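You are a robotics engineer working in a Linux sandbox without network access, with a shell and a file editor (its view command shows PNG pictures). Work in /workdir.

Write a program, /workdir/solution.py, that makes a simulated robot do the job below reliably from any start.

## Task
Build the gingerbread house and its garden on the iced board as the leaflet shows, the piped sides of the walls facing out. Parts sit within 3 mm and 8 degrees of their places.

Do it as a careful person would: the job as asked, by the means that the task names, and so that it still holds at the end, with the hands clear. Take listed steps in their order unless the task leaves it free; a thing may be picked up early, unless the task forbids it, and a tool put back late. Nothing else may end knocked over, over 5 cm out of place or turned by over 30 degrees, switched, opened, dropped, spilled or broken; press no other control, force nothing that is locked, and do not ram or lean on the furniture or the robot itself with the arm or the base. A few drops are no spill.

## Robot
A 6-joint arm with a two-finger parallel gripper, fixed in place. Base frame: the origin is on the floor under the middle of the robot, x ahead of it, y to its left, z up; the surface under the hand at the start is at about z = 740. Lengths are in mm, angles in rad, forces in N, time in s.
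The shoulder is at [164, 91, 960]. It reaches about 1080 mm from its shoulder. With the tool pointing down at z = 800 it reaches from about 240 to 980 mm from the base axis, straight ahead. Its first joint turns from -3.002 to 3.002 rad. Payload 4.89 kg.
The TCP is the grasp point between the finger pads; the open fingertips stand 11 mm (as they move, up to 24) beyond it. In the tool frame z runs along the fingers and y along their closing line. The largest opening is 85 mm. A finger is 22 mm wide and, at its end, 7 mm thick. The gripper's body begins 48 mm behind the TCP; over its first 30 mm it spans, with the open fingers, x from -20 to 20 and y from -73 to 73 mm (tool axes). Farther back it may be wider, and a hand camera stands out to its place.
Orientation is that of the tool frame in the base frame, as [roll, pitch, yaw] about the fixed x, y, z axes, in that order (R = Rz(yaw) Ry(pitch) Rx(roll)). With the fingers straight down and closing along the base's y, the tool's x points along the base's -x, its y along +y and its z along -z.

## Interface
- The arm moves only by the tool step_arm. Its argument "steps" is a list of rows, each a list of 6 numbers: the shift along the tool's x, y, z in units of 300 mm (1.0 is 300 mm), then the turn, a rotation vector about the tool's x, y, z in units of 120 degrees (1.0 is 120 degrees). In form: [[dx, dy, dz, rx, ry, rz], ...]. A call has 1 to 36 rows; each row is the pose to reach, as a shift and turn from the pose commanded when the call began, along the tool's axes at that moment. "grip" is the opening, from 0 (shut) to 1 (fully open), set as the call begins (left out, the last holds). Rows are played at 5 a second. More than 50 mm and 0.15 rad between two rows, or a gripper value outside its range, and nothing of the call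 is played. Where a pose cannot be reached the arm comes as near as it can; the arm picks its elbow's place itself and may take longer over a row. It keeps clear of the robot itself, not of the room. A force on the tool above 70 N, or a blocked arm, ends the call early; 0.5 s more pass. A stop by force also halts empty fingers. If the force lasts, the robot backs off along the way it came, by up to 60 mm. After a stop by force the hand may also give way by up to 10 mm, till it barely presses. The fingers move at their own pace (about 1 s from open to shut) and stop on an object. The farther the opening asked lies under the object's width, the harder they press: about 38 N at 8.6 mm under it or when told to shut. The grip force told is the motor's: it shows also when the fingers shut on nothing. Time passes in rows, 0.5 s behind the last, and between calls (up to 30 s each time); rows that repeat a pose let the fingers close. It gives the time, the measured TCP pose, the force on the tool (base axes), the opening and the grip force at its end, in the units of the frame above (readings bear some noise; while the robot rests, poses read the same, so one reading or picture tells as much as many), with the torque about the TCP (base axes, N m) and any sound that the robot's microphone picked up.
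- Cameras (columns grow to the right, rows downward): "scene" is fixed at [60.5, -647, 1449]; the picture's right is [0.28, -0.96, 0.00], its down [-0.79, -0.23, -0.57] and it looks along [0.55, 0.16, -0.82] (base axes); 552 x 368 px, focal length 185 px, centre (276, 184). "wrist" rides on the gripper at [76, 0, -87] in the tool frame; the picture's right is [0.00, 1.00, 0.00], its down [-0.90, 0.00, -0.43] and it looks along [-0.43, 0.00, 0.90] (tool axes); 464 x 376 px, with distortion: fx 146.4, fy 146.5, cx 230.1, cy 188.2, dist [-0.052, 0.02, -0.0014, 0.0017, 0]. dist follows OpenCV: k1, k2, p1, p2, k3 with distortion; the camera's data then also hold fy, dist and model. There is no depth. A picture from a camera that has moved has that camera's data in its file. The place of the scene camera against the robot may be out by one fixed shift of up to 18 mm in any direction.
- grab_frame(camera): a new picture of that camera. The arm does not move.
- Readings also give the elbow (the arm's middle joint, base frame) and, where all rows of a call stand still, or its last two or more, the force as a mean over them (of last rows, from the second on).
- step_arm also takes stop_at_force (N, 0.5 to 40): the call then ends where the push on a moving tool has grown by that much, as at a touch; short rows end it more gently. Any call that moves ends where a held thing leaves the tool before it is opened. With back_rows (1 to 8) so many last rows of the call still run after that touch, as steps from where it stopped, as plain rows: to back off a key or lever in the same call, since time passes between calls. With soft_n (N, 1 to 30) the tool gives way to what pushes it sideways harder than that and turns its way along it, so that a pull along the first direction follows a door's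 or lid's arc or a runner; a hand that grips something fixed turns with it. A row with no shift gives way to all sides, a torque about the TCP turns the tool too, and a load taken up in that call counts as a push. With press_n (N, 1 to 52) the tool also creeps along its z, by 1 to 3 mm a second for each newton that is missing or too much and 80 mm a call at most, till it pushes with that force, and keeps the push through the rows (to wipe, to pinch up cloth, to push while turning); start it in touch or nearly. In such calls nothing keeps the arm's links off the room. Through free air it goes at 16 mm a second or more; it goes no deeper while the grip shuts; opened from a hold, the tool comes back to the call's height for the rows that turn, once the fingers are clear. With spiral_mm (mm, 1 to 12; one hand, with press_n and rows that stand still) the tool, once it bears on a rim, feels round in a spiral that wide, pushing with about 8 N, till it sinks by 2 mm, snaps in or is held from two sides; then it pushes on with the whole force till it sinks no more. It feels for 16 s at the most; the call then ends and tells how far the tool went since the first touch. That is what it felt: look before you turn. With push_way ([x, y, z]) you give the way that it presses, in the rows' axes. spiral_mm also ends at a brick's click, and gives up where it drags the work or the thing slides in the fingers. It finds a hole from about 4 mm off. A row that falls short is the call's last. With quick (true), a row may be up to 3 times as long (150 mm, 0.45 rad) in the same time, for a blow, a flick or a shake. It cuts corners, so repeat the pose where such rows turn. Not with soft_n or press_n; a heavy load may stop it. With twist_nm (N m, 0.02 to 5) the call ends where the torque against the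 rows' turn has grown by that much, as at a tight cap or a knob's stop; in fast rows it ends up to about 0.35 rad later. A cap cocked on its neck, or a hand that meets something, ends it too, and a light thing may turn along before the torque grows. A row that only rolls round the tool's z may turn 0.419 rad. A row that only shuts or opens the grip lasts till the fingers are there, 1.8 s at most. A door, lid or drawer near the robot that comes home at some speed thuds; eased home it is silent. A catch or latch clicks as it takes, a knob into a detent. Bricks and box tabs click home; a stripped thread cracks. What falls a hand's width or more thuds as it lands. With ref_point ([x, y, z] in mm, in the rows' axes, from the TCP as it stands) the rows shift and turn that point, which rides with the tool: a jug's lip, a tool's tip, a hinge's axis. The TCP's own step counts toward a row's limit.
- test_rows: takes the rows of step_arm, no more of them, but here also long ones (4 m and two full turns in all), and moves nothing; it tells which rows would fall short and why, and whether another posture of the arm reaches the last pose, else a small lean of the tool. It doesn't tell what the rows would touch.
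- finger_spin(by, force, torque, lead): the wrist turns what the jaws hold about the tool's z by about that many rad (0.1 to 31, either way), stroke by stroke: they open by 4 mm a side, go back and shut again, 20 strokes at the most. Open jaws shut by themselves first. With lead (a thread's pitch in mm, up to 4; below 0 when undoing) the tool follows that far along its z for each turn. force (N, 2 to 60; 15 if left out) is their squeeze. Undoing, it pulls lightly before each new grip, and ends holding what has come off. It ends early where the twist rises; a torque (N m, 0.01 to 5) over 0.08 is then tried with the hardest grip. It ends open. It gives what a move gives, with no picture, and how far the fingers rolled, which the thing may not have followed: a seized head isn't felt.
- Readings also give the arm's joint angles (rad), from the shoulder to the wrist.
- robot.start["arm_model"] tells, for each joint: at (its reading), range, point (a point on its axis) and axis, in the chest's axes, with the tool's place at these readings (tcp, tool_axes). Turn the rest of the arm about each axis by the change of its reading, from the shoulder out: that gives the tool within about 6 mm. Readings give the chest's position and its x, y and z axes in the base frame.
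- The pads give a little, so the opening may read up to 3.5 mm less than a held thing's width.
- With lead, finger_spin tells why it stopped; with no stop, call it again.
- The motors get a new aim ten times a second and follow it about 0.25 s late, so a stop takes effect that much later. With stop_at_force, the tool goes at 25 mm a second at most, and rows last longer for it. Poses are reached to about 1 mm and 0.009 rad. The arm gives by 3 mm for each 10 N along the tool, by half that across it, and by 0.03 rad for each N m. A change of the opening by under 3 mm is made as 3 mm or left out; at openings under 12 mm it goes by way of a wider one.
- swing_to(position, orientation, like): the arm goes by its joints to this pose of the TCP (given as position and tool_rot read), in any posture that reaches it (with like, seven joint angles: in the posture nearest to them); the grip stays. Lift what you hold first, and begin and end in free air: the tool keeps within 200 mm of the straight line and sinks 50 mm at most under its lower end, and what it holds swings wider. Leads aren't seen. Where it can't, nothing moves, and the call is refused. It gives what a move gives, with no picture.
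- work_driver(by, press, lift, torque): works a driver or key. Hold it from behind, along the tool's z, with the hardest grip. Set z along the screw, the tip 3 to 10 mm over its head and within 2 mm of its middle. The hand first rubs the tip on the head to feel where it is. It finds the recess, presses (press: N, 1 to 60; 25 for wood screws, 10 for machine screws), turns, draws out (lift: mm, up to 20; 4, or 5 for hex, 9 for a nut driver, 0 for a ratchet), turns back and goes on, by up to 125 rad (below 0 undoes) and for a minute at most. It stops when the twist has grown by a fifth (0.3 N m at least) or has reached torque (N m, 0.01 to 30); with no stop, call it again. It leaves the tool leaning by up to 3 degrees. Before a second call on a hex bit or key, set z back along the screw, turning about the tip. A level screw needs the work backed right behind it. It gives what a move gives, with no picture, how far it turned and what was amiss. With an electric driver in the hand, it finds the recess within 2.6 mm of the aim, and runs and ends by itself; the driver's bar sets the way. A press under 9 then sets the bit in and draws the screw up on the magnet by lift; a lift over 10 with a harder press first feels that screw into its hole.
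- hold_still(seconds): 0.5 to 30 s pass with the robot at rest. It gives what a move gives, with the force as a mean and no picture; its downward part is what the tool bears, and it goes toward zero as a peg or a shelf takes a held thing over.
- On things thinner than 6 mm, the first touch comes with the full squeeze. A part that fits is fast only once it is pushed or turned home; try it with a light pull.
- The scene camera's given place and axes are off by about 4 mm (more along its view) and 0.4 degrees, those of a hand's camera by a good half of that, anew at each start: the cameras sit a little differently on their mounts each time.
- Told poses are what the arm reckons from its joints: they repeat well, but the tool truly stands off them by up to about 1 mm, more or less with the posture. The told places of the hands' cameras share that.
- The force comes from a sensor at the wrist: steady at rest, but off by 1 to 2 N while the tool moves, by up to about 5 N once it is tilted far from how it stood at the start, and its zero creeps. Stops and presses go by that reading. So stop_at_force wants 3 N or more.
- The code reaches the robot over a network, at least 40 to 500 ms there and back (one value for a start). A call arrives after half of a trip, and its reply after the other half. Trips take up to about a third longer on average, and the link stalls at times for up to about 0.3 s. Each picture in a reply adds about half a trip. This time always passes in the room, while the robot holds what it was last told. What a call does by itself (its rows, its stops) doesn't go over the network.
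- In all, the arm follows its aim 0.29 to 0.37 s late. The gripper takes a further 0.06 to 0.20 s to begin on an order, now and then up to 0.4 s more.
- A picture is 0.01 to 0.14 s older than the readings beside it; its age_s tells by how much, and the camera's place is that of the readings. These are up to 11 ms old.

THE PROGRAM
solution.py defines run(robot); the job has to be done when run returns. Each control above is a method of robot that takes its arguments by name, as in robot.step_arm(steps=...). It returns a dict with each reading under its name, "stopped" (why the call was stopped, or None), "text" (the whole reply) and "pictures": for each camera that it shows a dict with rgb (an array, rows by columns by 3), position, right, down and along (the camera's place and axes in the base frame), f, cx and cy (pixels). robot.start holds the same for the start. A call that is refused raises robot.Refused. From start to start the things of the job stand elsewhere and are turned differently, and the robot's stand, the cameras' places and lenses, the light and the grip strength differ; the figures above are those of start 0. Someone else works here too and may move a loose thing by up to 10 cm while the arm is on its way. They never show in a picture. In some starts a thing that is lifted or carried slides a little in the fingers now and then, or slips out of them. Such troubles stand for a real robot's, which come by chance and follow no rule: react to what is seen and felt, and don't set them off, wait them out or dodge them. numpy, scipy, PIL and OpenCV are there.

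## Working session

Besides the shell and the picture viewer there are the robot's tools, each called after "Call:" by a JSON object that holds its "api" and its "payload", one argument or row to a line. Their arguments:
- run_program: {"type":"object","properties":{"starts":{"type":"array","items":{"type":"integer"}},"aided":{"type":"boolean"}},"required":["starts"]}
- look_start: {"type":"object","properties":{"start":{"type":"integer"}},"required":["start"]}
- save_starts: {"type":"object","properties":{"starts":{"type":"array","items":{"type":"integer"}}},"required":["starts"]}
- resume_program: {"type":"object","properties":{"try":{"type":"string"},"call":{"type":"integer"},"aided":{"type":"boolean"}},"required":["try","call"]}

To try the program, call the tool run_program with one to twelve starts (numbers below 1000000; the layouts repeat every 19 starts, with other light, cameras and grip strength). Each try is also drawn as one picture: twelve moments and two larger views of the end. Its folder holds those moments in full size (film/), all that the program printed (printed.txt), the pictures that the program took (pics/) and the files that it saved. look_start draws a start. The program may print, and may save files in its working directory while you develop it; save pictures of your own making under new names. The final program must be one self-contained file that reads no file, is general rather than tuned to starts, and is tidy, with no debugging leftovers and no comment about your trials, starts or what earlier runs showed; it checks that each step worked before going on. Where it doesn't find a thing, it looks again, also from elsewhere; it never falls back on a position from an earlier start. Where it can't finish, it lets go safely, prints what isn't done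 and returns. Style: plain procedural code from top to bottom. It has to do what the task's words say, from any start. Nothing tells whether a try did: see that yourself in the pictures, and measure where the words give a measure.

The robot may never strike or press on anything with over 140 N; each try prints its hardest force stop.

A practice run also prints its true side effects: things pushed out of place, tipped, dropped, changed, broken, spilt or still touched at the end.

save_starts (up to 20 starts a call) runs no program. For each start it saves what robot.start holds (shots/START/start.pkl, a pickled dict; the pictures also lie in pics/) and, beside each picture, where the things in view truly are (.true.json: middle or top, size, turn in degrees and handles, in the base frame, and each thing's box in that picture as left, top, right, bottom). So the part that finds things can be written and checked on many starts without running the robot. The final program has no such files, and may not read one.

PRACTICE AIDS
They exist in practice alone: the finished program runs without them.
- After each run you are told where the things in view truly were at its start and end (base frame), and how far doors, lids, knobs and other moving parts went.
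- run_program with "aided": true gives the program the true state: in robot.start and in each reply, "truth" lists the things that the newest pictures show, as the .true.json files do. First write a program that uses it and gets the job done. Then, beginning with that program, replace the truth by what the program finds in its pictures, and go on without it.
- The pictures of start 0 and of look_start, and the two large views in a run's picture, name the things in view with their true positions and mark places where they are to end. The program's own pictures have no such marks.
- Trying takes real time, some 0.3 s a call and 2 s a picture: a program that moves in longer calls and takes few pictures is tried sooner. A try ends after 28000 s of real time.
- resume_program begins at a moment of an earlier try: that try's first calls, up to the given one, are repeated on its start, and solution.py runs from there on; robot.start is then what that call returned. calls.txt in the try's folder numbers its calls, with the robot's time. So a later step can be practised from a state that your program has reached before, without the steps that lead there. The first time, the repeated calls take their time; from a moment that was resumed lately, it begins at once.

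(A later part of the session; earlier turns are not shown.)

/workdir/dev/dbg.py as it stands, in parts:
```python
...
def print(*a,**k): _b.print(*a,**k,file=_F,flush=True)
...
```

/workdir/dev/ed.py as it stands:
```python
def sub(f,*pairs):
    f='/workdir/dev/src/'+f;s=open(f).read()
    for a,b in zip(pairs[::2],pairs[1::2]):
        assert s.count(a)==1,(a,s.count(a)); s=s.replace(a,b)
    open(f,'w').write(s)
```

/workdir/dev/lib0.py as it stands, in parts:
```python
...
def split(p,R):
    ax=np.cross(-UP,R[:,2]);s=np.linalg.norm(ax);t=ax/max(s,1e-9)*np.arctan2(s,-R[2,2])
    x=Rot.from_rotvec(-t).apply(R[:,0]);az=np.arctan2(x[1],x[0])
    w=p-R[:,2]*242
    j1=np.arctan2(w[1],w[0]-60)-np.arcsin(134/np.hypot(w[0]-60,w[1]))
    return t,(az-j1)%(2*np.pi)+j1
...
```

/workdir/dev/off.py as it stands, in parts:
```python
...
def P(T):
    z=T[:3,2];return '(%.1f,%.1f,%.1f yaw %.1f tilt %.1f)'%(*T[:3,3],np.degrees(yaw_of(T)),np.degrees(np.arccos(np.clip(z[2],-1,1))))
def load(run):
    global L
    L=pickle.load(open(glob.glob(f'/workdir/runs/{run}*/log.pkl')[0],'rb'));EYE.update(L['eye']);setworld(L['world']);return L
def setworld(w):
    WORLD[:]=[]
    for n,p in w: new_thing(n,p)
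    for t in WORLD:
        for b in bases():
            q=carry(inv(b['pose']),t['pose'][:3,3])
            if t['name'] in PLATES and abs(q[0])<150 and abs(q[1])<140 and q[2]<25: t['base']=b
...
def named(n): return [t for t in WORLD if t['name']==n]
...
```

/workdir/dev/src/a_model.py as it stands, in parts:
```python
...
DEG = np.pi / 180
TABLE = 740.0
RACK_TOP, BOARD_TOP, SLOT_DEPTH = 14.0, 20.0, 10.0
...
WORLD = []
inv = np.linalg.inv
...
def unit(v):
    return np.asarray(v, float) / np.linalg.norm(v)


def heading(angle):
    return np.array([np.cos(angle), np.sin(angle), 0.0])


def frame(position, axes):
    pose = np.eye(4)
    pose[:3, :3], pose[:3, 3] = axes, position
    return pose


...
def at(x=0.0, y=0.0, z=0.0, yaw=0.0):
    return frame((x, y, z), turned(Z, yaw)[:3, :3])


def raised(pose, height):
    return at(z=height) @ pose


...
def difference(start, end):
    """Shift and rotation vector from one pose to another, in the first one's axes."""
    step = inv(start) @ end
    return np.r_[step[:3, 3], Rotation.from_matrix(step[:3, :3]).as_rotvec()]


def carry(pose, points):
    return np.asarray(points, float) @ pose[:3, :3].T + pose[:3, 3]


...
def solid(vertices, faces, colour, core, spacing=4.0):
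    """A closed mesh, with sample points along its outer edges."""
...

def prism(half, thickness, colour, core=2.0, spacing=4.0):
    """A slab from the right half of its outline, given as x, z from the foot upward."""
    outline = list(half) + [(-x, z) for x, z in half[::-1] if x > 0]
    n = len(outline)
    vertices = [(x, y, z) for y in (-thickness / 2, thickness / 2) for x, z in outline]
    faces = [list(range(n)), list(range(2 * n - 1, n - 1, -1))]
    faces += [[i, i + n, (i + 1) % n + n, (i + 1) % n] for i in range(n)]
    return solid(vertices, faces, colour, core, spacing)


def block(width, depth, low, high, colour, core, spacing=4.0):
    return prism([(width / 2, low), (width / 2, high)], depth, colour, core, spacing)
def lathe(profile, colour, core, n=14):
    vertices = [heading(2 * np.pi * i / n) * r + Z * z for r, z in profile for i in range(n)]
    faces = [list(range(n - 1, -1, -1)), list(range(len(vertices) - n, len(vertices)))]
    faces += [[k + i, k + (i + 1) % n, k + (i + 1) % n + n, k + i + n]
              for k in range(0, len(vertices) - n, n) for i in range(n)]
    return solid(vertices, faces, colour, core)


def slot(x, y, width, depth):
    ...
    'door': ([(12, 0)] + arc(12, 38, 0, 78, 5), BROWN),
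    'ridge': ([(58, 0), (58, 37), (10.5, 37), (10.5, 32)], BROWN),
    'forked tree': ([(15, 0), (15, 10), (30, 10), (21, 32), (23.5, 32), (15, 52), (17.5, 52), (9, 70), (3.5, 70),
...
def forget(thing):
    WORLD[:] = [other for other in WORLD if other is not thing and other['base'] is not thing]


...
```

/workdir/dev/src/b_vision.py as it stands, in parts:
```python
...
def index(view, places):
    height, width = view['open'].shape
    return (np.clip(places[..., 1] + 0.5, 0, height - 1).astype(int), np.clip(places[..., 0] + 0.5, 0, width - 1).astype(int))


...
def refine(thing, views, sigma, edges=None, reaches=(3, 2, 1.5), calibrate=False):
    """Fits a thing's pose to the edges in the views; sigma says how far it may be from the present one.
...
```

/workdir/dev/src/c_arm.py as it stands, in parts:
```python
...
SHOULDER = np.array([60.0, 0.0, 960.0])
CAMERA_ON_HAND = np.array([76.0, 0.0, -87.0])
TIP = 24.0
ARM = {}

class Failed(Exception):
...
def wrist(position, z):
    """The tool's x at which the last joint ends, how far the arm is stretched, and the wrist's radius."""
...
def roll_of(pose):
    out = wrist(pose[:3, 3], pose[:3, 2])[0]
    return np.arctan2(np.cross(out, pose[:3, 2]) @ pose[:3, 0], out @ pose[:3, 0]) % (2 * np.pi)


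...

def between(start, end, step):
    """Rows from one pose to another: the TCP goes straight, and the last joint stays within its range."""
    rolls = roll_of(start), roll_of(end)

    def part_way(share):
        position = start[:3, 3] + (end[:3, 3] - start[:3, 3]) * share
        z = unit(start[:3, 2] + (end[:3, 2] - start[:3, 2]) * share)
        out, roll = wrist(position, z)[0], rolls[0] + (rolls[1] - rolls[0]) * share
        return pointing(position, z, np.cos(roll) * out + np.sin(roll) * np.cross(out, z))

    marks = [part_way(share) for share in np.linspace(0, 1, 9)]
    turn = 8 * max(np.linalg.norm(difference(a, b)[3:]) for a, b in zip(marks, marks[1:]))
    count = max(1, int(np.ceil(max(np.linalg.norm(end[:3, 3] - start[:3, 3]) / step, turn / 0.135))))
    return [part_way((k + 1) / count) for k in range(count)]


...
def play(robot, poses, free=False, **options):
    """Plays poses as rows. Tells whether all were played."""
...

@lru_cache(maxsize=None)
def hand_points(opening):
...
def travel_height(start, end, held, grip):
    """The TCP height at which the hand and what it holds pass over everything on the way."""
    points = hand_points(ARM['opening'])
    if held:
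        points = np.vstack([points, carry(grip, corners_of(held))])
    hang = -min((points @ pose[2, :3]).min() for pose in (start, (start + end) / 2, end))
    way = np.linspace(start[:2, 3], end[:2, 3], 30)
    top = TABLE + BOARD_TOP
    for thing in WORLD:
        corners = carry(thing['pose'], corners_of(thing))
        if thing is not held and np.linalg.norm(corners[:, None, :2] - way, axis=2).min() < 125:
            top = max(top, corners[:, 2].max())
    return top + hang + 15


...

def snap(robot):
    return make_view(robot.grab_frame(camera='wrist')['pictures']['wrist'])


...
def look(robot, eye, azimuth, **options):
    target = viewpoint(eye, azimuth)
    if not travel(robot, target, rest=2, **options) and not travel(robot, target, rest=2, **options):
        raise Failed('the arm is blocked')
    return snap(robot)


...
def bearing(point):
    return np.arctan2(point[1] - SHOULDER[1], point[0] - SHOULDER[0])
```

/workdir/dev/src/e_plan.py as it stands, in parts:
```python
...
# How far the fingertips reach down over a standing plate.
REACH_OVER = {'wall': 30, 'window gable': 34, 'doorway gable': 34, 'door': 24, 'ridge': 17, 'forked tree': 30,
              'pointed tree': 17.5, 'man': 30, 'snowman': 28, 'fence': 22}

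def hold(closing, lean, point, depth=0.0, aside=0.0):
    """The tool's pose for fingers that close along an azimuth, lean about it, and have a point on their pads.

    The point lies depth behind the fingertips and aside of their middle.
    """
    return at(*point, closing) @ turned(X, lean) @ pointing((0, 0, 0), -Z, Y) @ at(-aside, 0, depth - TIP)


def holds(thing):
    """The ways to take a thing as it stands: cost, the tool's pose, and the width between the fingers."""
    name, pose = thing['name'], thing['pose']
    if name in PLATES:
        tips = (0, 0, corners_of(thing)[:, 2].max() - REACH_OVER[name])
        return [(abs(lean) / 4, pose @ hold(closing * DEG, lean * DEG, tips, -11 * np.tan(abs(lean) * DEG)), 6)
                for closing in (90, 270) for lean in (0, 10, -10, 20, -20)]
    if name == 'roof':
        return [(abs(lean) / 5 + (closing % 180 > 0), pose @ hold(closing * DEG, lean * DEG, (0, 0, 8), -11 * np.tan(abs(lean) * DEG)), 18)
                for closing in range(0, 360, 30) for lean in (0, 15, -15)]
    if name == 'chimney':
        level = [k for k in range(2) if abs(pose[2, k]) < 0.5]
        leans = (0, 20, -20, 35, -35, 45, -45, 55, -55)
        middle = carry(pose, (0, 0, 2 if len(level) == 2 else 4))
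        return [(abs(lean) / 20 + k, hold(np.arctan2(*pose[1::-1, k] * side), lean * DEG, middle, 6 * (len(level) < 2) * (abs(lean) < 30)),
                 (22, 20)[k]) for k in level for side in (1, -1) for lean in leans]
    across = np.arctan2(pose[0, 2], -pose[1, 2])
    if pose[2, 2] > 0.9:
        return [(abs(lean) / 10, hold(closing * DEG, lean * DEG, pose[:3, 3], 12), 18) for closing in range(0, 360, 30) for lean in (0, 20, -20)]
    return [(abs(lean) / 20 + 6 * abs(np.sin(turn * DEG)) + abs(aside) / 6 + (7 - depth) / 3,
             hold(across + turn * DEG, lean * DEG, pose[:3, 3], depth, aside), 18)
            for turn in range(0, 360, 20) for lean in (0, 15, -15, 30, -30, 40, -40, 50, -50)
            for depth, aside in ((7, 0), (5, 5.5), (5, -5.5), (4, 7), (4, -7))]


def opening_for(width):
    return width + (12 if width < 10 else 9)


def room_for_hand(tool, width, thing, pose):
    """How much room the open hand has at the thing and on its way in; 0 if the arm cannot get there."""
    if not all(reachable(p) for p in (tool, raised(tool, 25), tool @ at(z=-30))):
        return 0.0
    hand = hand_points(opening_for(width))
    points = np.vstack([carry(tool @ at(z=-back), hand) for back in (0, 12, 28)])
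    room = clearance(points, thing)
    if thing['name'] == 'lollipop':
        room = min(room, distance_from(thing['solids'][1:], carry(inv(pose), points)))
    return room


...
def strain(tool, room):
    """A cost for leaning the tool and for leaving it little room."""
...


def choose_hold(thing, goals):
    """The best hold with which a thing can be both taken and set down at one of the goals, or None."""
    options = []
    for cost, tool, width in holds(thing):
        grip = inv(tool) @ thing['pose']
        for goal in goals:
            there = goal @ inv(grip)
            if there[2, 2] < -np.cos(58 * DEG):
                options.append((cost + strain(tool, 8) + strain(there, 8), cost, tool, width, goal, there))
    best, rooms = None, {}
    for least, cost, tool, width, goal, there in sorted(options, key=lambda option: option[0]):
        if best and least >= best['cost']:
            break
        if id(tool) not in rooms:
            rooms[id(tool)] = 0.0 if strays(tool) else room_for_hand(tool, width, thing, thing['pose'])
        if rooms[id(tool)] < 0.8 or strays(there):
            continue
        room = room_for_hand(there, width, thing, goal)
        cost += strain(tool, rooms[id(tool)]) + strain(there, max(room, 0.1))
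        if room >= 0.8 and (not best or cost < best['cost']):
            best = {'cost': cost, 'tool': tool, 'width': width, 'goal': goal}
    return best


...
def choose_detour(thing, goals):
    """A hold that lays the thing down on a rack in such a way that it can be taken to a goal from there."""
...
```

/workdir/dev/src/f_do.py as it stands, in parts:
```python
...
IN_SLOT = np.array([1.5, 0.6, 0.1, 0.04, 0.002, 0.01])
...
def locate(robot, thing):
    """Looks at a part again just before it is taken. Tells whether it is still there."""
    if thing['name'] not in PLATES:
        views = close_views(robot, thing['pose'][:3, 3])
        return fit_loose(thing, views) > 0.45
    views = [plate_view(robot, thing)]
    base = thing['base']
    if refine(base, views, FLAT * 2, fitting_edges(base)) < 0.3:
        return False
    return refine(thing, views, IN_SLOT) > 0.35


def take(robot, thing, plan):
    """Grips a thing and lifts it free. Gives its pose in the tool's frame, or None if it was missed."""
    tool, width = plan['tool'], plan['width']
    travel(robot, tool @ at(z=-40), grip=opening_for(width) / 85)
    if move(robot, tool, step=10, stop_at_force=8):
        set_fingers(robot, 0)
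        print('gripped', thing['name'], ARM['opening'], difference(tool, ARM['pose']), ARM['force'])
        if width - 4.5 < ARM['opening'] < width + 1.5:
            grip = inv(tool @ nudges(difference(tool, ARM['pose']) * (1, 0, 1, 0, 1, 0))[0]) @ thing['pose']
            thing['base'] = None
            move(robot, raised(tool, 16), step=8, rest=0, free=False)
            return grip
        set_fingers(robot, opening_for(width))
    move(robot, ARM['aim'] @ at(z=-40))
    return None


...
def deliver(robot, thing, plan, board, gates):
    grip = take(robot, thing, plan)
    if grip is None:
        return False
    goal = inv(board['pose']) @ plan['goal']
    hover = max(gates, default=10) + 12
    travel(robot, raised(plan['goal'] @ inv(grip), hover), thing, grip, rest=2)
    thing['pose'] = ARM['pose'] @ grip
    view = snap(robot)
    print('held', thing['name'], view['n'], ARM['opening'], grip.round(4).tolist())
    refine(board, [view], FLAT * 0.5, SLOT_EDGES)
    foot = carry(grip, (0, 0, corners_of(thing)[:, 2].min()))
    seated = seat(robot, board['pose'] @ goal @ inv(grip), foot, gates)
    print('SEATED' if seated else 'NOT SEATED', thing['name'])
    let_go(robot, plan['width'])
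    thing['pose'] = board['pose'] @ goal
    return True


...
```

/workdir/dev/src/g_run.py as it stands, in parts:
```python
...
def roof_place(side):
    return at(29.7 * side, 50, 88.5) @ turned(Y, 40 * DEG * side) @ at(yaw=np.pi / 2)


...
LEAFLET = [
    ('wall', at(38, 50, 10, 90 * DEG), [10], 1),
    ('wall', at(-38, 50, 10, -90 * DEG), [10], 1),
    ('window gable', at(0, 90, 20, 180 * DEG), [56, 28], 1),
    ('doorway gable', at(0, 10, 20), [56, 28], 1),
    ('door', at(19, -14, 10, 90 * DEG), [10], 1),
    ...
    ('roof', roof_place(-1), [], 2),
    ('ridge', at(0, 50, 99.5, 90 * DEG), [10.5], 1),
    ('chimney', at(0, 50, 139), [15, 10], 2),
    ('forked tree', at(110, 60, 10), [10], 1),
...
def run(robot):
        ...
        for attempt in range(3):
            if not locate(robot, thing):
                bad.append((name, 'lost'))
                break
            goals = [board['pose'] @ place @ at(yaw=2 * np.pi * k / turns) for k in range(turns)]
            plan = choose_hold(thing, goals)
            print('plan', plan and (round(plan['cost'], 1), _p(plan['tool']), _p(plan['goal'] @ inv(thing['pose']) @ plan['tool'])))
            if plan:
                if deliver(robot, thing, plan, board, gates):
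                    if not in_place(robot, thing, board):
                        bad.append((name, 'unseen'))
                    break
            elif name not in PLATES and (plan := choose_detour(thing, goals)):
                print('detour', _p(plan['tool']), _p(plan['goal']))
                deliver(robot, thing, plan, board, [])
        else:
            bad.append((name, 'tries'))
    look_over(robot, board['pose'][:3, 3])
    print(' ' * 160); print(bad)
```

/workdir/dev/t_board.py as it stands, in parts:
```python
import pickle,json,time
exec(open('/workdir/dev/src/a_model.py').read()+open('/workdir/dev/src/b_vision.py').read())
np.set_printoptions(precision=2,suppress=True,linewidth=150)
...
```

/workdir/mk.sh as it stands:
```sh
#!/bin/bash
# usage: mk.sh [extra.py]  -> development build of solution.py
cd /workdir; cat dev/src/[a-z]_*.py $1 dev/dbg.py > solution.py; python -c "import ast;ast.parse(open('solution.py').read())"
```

View /workdir/m.png

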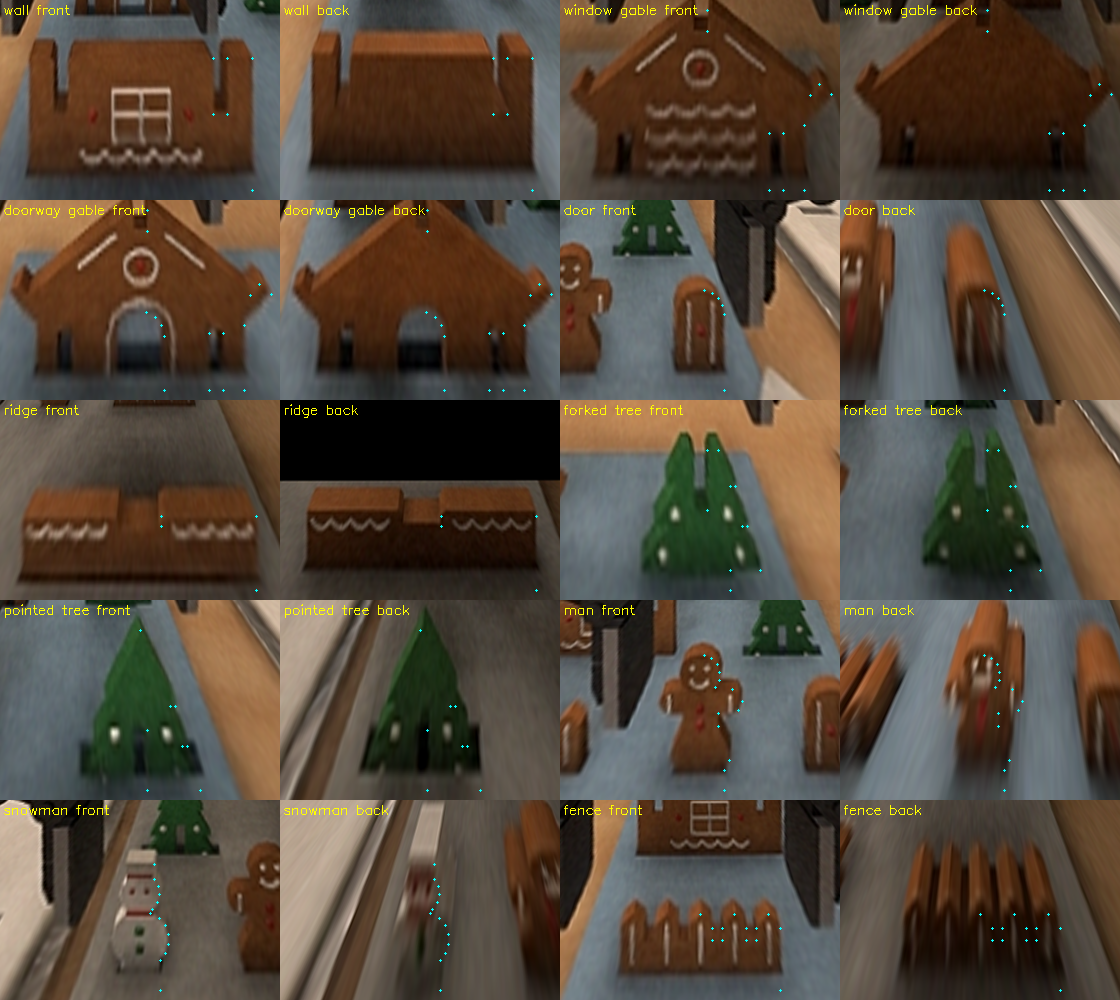

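```bash
cd /workdir
python - <<'E'
import sys;sys.path.insert(0,'dev')
from ed import sub
sub('a_model.py',
'''def prism(half, thickness, colour, core=2.0, spacing=4.0):''',
'''def distance_map(outline):
    """A function that gives the distance of 2D points from a polygon, negative inside."""
    corner = np.min(outline, 0) - 30
    size = np.ceil((np.max(outline, 0) + 30 - corner) * 4).astype(int)
    mask = cv2.fillPoly(np.zeros(size[::-1], np.uint8), [np.round((outline - corner) * 4).astype(np.int32)], 1)
    distances = (cv2.distanceTransform(1 - mask, cv2.DIST_L2, 5) - cv2.distanceTransform(mask, cv2.DIST_L2, 5)) / 4

    def distance(points):
        u, v = np.clip((points - corner) * 4 + 0.5, 0, size - 1).astype(int).T
        return distances[v, u]

    return distance


def prism(half, thickness, colour, core=2.0, spacing=4.0):''',
'''    return solid(vertices, faces, colour, core, spacing)


def block''',
'''    across = distance_map(outline)

    def distance(points):
        beyond = np.array([across(points[:, ::2]), abs(points[:, 1]) - thickness / 2])
        return np.hypot(*np.maximum(beyond, 0)) + np.minimum(beyond.max(0), 0)

    return {**solid(vertices, faces, colour, core, spacing), 'distance': distance}


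def block''',
'''    return solid(vertices, faces, colour, core)

''',
'''    across = distance_map(profile + [(-r, z) for r, z in profile[::-1]])
    return {**solid(vertices, faces, colour, core),
            'distance': lambda points: across(np.c_[np.hypot(points[:, 0], points[:, 1]), points[:, 2]])}

''',
"""'ridge': ([(58, 0), (58, 37),""","""'ridge': ([(36.5, 0), (36.5, 7), (43.5, 7), (43.5, 0), (58, 0), (58, 37),""")
s=open('dev/src/c_arm.py').read()
a=s.index('@lru_cache');b=s.index('def snap')
s=s[:a]+'''def tip_length(opening):
    """How far the fingertips stand beyond the TCP."""
    return 24.5 - 57.15 * (1 - np.sqrt(1 - (opening / 114.3 - 0.1) ** 2))


@lru_cache(maxsize=None)
def hand_points(opening):
    """Points on the skin of the fingers, the gripper, its camera and the wrist, in the tool's frame."""
    half, tip = opening / 2, tip_length(opening)
    sections = [(tip - back, 11, half, half + 7 + back * 0.12) for back in (0, 3, 6, 10, 14, 18, 23, 28, 33, 38)]
    sections += [(z, 20, 0, min(73, half + y))
                 for z, y in ((tip - 44, 24), (-28, 31), (-34, 36), (-41, 42), (-48, 48), (-55, 55), (-62, 62), (-70, 64), (-78, 66))]
    points = [(x, side * y, z) for z, width, near, far in sections for side in (-1, 1)
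              for x in np.linspace(-width, width, 5) for y in np.linspace(near, far, 3 + int(far - near) // 10)]
    points += [heading(a) * r + Z * z for z, r in ((-80, 40), (-100, 42), (-125, 42), (-150, 45), (-190, 50), (-242, 65))
               for a in np.arange(18) * 20 * DEG]
    points += [CAMERA_ON_HAND + (x, y, z) for x in (-30, -18, -5, 6, 18) for y in (-22, -11, 0, 11, 22) for z in (-30, 8)]
    return np.array(points)


def corners_of(thing):
    return np.vstack([body['vertices'] for body in thing['solids']])


def skin_of(thing):
    return np.vstack([corners_of(thing), thing['edges'][:, :3]])


def distance_from(bodies, points):
    """The least distance of these points from the bodies, negative inside, 25 at the most."""
    least = 25.0
    for body in bodies:
        near = ((points > body['vertices'].min(0) - least) & (points < body['vertices'].max(0) + least)).all(1)
        if near.any():
            least = min(least, body['distance'](points[near]).min())
        if least < 0:
            break
    return least


def clearance(points, ignore=None):
    """The least distance of these points from the table and from all things."""
    least = points[:, 2].min() - TABLE
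    for thing in WORLD:
        if thing is not ignore and least > 0:
            least = min(least, distance_from(thing['solids'], carry(inv(thing['pose']), points)))
    return least


def map_cell(points):
    return np.clip(points[..., :2] / 4 + 350.5, 0, 699).astype(np.int32)


def skyline(ignore):
    """A map of how high things stand on the table, each widened by a margin."""
    heights = np.full((700, 700), TABLE + BOARD_TOP, np.float32)
    shapes = [carry(thing['pose'], corners_of(thing)) for thing in WORLD if thing is not ignore]
    for corners in sorted(shapes, key=lambda corners: corners[:, 2].max()):
        cv2.fillConvexPoly(heights, cv2.convexHull(map_cell(corners)), max(corners[:, 2].max(), TABLE + BOARD_TOP))
    return cv2.dilate(heights, np.ones((7, 7), np.uint8)).T


def overhead(pose, height):
    """The pose lifted to that height, drawn in toward the robot where the arm is too short for it."""
    pose = raised(pose, max(0, height - pose[2, 3]))
    while wrist(pose[:3, 3], pose[:3, 2])[1] > 808:
        pose = at(*unit((SHOULDER - pose[:3, 3]) * (1, 1, 0)) * 4) @ pose
    return pose


def route(start, end, held, in_hand):
    """Rows that go up, across and down again, as high as the hand and what it holds need to pass over everything."""
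    points = hand_points(round(ARM['opening']))
    if held:
        points = np.vstack([points, carry(in_hand, skin_of(held))])
    heights = skyline(held)
    rows = [start] + between(start, end, 40)
    fine = [start] + [pose for a, b in zip(rows, rows[1:]) for pose in between(a, b, 0, 4)]
    needs = []
    for pose in fine:
        places = carry(pose, points)
        needs.append(pose[2, 3] + (heights[tuple(map_cell(places).T)] + 12 - places[:, 2]).max())
    levels = np.array([max(*needs[max(0, 4 * k - 4):4 * k + 5], pose[2, 3]) for k, pose in enumerate(rows)])
    levels = np.minimum(np.maximum.accumulate(levels), np.maximum.accumulate(levels[::-1])[::-1])
    stops = [overhead(pose, level) for pose, level in zip(rows, levels)]
    poses = [start]
    for k, stop in enumerate(stops + [end]):
        if np.linalg.norm(difference(poses[-1], stop) * (1, 1, 1, 100, 100, 100)) > 0.5:
            poses += between(poses[-1], stop, 48) + [stop] * (k == 0 or k == len(stops) - 1)
    return poses[1:]


def travel(robot, target, held=None, in_hand=None, rest=1, **options):
    """Goes to a pose in free air, over everything on the way."""
    poses = route(ARM['aim'], target, held, in_hand)
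    while poses and np.allclose(poses[-1], target, atol=1e-6):
        poses.pop()
    return play(robot, poses + [target] * (1 + rest), True, **options)


'''+s[b:]
s=s.replace("TIP = 24.0\n","").replace("def between(start, end, step):","def between(start, end, step, count=None):")
s=s.replace('''    marks = [part_way(share) for share in np.linspace(0, 1, 9)]
    turn = 8 * max(np.linalg.norm(difference(a, b)[3:]) for a, b in zip(marks, marks[1:]))
    count = max(1, int(np.ceil(max(np.linalg.norm(end[:3, 3] - start[:3, 3]) / step, turn / 0.135))))
''','''    if not count:
        marks = [part_way(share) for share in np.linspace(0, 1, 9)]
        turn = 8 * max(np.linalg.norm(difference(a, b)[3:]) for a, b in zip(marks, marks[1:]))
        count = max(1, int(np.ceil(max(np.linalg.norm(end[:3, 3] - start[:3, 3]) / step, turn / 0.138))))
''').replace("hand_points(ARM['opening'])","hand_points(round(ARM['opening']))")
open('dev/src/c_arm.py','w').write(s)
sub('e_plan.py',
"def hold(closing, lean, point, depth=0.0, aside=0.0):","def hold(closing, lean, point, depth=0.0, aside=0.0, width=6):",
"at(-aside, 0, depth - TIP)","at(-aside, 0, depth - tip_length(width))",
'''        return [(abs(lean) / 4, pose @ hold(closing * DEG, lean * DEG, tips, -11 * np.tan(abs(lean) * DEG)), 6)
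                for closing in (90, 270) for lean in (0, 10, -10, 20, -20)]''',
'''        return [(abs(lean) / 8 + abs(aside) / 5, pose @ hold(closing * DEG, lean * DEG, tips, 0, aside), 6)
                for closing in (90, 270) for lean in (0, 10, -10, 20, -20) for aside in (0, 6, -6)]''',
'''        return [(abs(lean) / 5 + (closing % 180 > 0), pose @ hold(closing * DEG, lean * DEG, (0, 0, 8), -11 * np.tan(abs(lean) * DEG)), 18)
                for closing in range(0, 360, 30) for lean in (0, 15, -15)]''',
'''        return [(abs(x) / 20, pose @ hold(closing * DEG, 0, (x, 0, 1.3), 0, 0, 66), 66)
                for closing in (90, 270) for x in (0, 12, -12, 24, -24, 40, -40)]''',
"return width + (12 if width < 10 else 9)","return width + 9",
"points = np.vstack([carry(tool @ at(z=-back), hand) for back in (0, 12, 28)])",
"points = np.vstack([carry(tool @ at(z=-back), hand) for back in (0, 12, 28)] + [carry(tool, hand_points(width))])")
sub('f_do.py',
"""        print('gripped'""","""        print('gripview', snap(robot)['n'])
        print('gripped'""",
"""    travel(robot, raised(plan['goal'] @ inv(grip), hover), thing, grip, rest=2)
""","""    if ARM['opening'] < 1 or not travel(robot, raised(plan['goal'] @ inv(grip), hover), thing, grip, rest=2):
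        print('DROP', thing['name'], ARM['opening'], ARM['pose'][:3, 3], carry(ARM['pose'], grip[:3, 3]), 'from', thing['pose'][:3, 3], 'to', plan['goal'][:3, 3])
        spot = ARM['pose'][:3, 3]
        forget(thing)
        print('dropviews', [look(robot, np.r_[spot[:2], TABLE + 260] + 50 * heading(bearing(spot) + a), bearing(spot) + a, grip=1)['n'] for a in (np.pi, np.pi / 2)])
        return None
""","return refine(thing, views, IN_SLOT) > 0.35\n\n\ndef take","return refine(thing, views, IN_SLOT) > 0.2\n\n\ndef take")
s=open('dev/src/g_run.py').read()
s=s.replace("at(29.7 * side, 50, 88.5)","at(29.9 * side, 50, 88.4)").replace("at(0, 50, 99.5, 90 * DEG), [10.5], 1","at(0, 50, 92.5, 90 * DEG), [17.5, 7], 2").replace("at(0, 50, 139)","at(0, 50, 132)")
import re
s=re.sub(r"(\('(?:door|forked tree|pointed tree|snowman|man|fence)'.*\], )1\)",r"\g<1>2)",s)
s=s.replace("""                if deliver(robot, thing, plan, board, gates):
""","""                result = deliver(robot, thing, plan, board, gates)
                if result is None:
                    bad.append((name, 'DROP'))
                    break
                if result:
""").replace("""                deliver(robot, thing, plan, board, [])
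""","""                if deliver(robot, thing, plan, board, []) is None:
                    bad.append((name, 'DROP'))
                    break
""").replace("print(' ' * 160); print(bad)","print(' ' * 160); print(' '.join(n.split()[0][:4] + ':' + w[:4] for n, w in bad))")
open('dev/src/g_run.py','w').write(s)
E
cat > t1.py <<'E'
exec(open('dev/off.py').read()); load('016_start8')
f=[f for f in L['fits'] if f['name']=='door'][0]; setworld(f['world'])
board=named('board')[0]
for t in WORLD:
    if t['name'] in('wall','window gable','doorway gable'): t['base']=board
ARM['opening']=15
for name,place,g,turns in LEAFLET[4:]:
    th=[t for t in named(name) if t['base'] is not board][0]
    goals=[board['pose']@place@at(yaw=2*np.pi*k/turns) for k in range(turns)]
    t0=time.time();plan=choose_hold(th,goals) or choose_detour(th,goals)
    g=inv(plan['tool'])@th['pose'];there=plan['goal']@inv(g)
    rows=route(raised(plan['tool'],16),raised(there,25),th,g)
    print(name,round(plan['cost'],1),P(plan['tool']),P(there),'room %.1f'%room_for_hand(there,plan['width'],th,plan['goal']),'%.1fs'%(time.time()-t0),[int(r[2,3]) for r in rows])
    th['pose']=goals[0];th['base']=board
E
python t1.py
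```

```text
door 3.0 (570.7,-181.3,794.2 yaw 38.6 tilt 179.7) (411.3,-400.6,800.2 yaw 132.5 tilt 180.0) room 3.0 0.1s [822, 822, 822, 822, 822, 822, 822, 822, 822, 822, 850, 878, 912, 912, 912, 912, 912, 868, 825]
roof 5.5 (57.4,-515.7,772.9 yaw 55.8 tilt 180.0) (441.5,-467.8,842.9 yaw 132.5 tilt 140.0) room 15.3 0.2s [823, 823, 823, 848, 854, 859, 867, 876, 876, 876, 879, 896, 899, 899, 899, 867]
roof 5.5 (584.6,-38.1,772.9 yaw 176.7 tilt 180.0) (503.6,-411.1,842.9 yaw 132.5 tilt 140.0) room 7.1 0.1s [815, 842, 842, 847, 855, 866, 871, 872, 872, 877, 893, 898, 898, 898, 867]Traceback (most recent call last):
  File "/workdir/t1.py", line 10, in <module>
    t0=time.time();plan=choose_hold(th,goals) or choose_detour(th,goals)
                                                 ~~~~~~~~~~~~~^^^^^^^^^^
  File "<string>", line 1033, in choose_detour
  File "<string>", line 1027, in parking_places
KeyError: 'ridge'
```

```bash
cd /workdir; sed -i "s/'ridge': 17,/'ridge': 13.5,/" dev/src/e_plan.py; python t1.py; ./mk.sh
```

```text
door 3.0 (570.7,-181.3,794.2 yaw 38.6 tilt 179.7) (411.3,-400.6,800.2 yaw 132.5 tilt 180.0) room 3.0 0.1s [822, 822, 822, 822, 822, 822, 822, 822, 822, 822, 850, 878, 912, 912, 912, 912, 912, 868, 825]
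roof 5.5 (57.4,-515.7,772.9 yaw 55.8 tilt 180.0) (441.5,-467.8,842.9 yaw 132.5 tilt 140.0) room 15.3 0.2s [823, 823, 823, 848, 854, 859, 867, 876, 876, 876, 879, 896, 899, 899, 899, 867]
roof 5.5 (584.6,-38.1,772.9 yaw 176.7 tilt 180.0) (503.6,-411.1,842.9 yaw 132.5 tilt 140.0) room 7.1 0.1s [815, 842, 842, 847, 855, 866, 871, 872, 872, 877, 893, 898, 898, 898, 867]
ridge 2.5 (79.2,-594.0,791.9 yaw -136.7 tilt 180.0) (472.5,-439.4,880.4 yaw 132.5 tilt 180.0) room 2.0 0.2s [819, 819, 845, 871, 871, 871, 871, 871, 871, 871, 871, 892, 914, 914, 914, 914, 914, 914, 905]
chimney 2.6 (684.5,-310.8,769.4 yaw 116.0 tilt 180.0) (584.7,-53.9,783.4 yaw 30.0 tilt 180.0) room 5.0 3.1s [819, 854, 854, 855, 855, 864, 865, 865, 865, 865, 852, 852, 852, 830, 808, 808, 808]
forked tree 1.0 (294.3,-618.1,808.4 yaw 43.3 tilt 180.0) (398.2,-521.1,814.4 yaw -137.5 tilt 180.0) room 25.0 0.1s [836, 836, 836, 836, 836, 836, 836, 836, 836, 836, 836, 836, 836, 836, 836, 836, 836, 836, 836, 836, 836, 837, 838, 838, 839, 839]
forked tree 1.0 (649.6,-265.2,808.4 yaw 38.6 tilt 180.0) (560.4,-372.5,814.4 yaw 42.5 tilt 180.0) room 25.0 0.0s [836, 836, 836, 836, 836, 839, 839]
pointed tree 2.1 (253.1,-574.5,830.9 yaw 43.3 tilt 180.0) (398.2,-521.1,846.9 yaw 132.5 tilt 180.0) room 2.5 0.1s [858, 858, 858, 858, 858, 858, 858, 859, 861, 890, 918, 918, 918, 918, 918, 918, 871]
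pointed tree 2.1 (612.2,-218.3,830.9 yaw 38.6 tilt 180.0) (560.4,-372.5,846.9 yaw 132.5 tilt 180.0) room 2.5 0.1s [858, 858, 858, 858, 858, 858, 858, 858, 888, 918, 918, 918, 918, 918, 918, 918, 918, 871]
snowman 1.0 (226.4,-524.1,803.4 yaw 43.3 tilt 180.0) (335.9,-456.0,809.4 yaw 42.5 tilt 180.0) room 24.2 0.0s [831, 831, 831, 831, 831, 834, 834]
man 1.1 (179.0,-568.7,805.7 yaw 43.3 tilt 180.0) (362.7,-411.2,811.7 yaw 42.5 tilt 180.0) room 6.8 0.1s [833, 833, 833, 833, 833, 860, 886, 886, 886, 886, 886, 861, 836]
man 1.0 (617.0,-144.1,805.7 yaw 38.6 tilt 180.0) (463.7,-318.7,811.7 yaw 42.5 tilt 180.0) room 13.3 0.1s [833, 833, 833, 833, 833, 833, 846, 846, 846, 836]
lollipop 1.1 (509.5,-89.4,798.6 yaw -60.0 tilt 180.0) (352.1,-346.0,803.4 yaw 82.5 tilt 178.7) room 7.0 1.2s [825, 825, 825, 825, 825, 825, 825, 825, 825, 825, 825, 825, 825, 825, 825, 825, 825, 825, 825, 825, 825, 825, 825, 825, 825, 826, 826, 827, 827, 828, 828]
lollipop 1.1 (142.0,-453.7,797.8 yaw -60.0 tilt 180.0) (390.4,-311.1,803.4 yaw -137.5 tilt 179.4) room 7.0 1.2s [825, 825, 825, 825, 825, 825, 825, 825, 825, 825, 825, 825, 825, 825, 825, 825, 825, 825, 825, 825, 825, 825, 825, 825, 825, 825, 836, 836, 865, 865, 865, 865, 865, 865, 865, 865, 865, 836, 828, 828]
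fence 1.3 (106.2,-637.3,784.4 yaw 43.3 tilt 180.0) (301.2,-392.9,790.4 yaw 42.5 tilt 180.0) room 6.0 0.1s [812, 812, 812, 812, 812, 812, 812, 812, 813, 815, 815]
fence 1.3 (695.1,-81.7,784.4 yaw 38.6 tilt 180.0) (441.4,-264.6,790.4 yaw 42.5 tilt 180.0) room 6.0 0.1s [812, 812, 812, 812, 812, 812, 812, 812, 813, 815, 815]
```

```bash
cd /workdir; python - <<'E'
import sys;sys.path.insert(0,'dev')
from ed import sub
sub('e_plan.py',"options.append((cost + strain(tool, 8) + strain(there, 8), cost, tool, width, goal, there))",
"""effort = cost + abs(roll_of(tool) - roll_of(there)) / 10
                options.append((effort + strain(tool, 8) + strain(there, 8), effort, tool, width, goal, there))""")
E
./mk.sh
```

```text
(no output)
```

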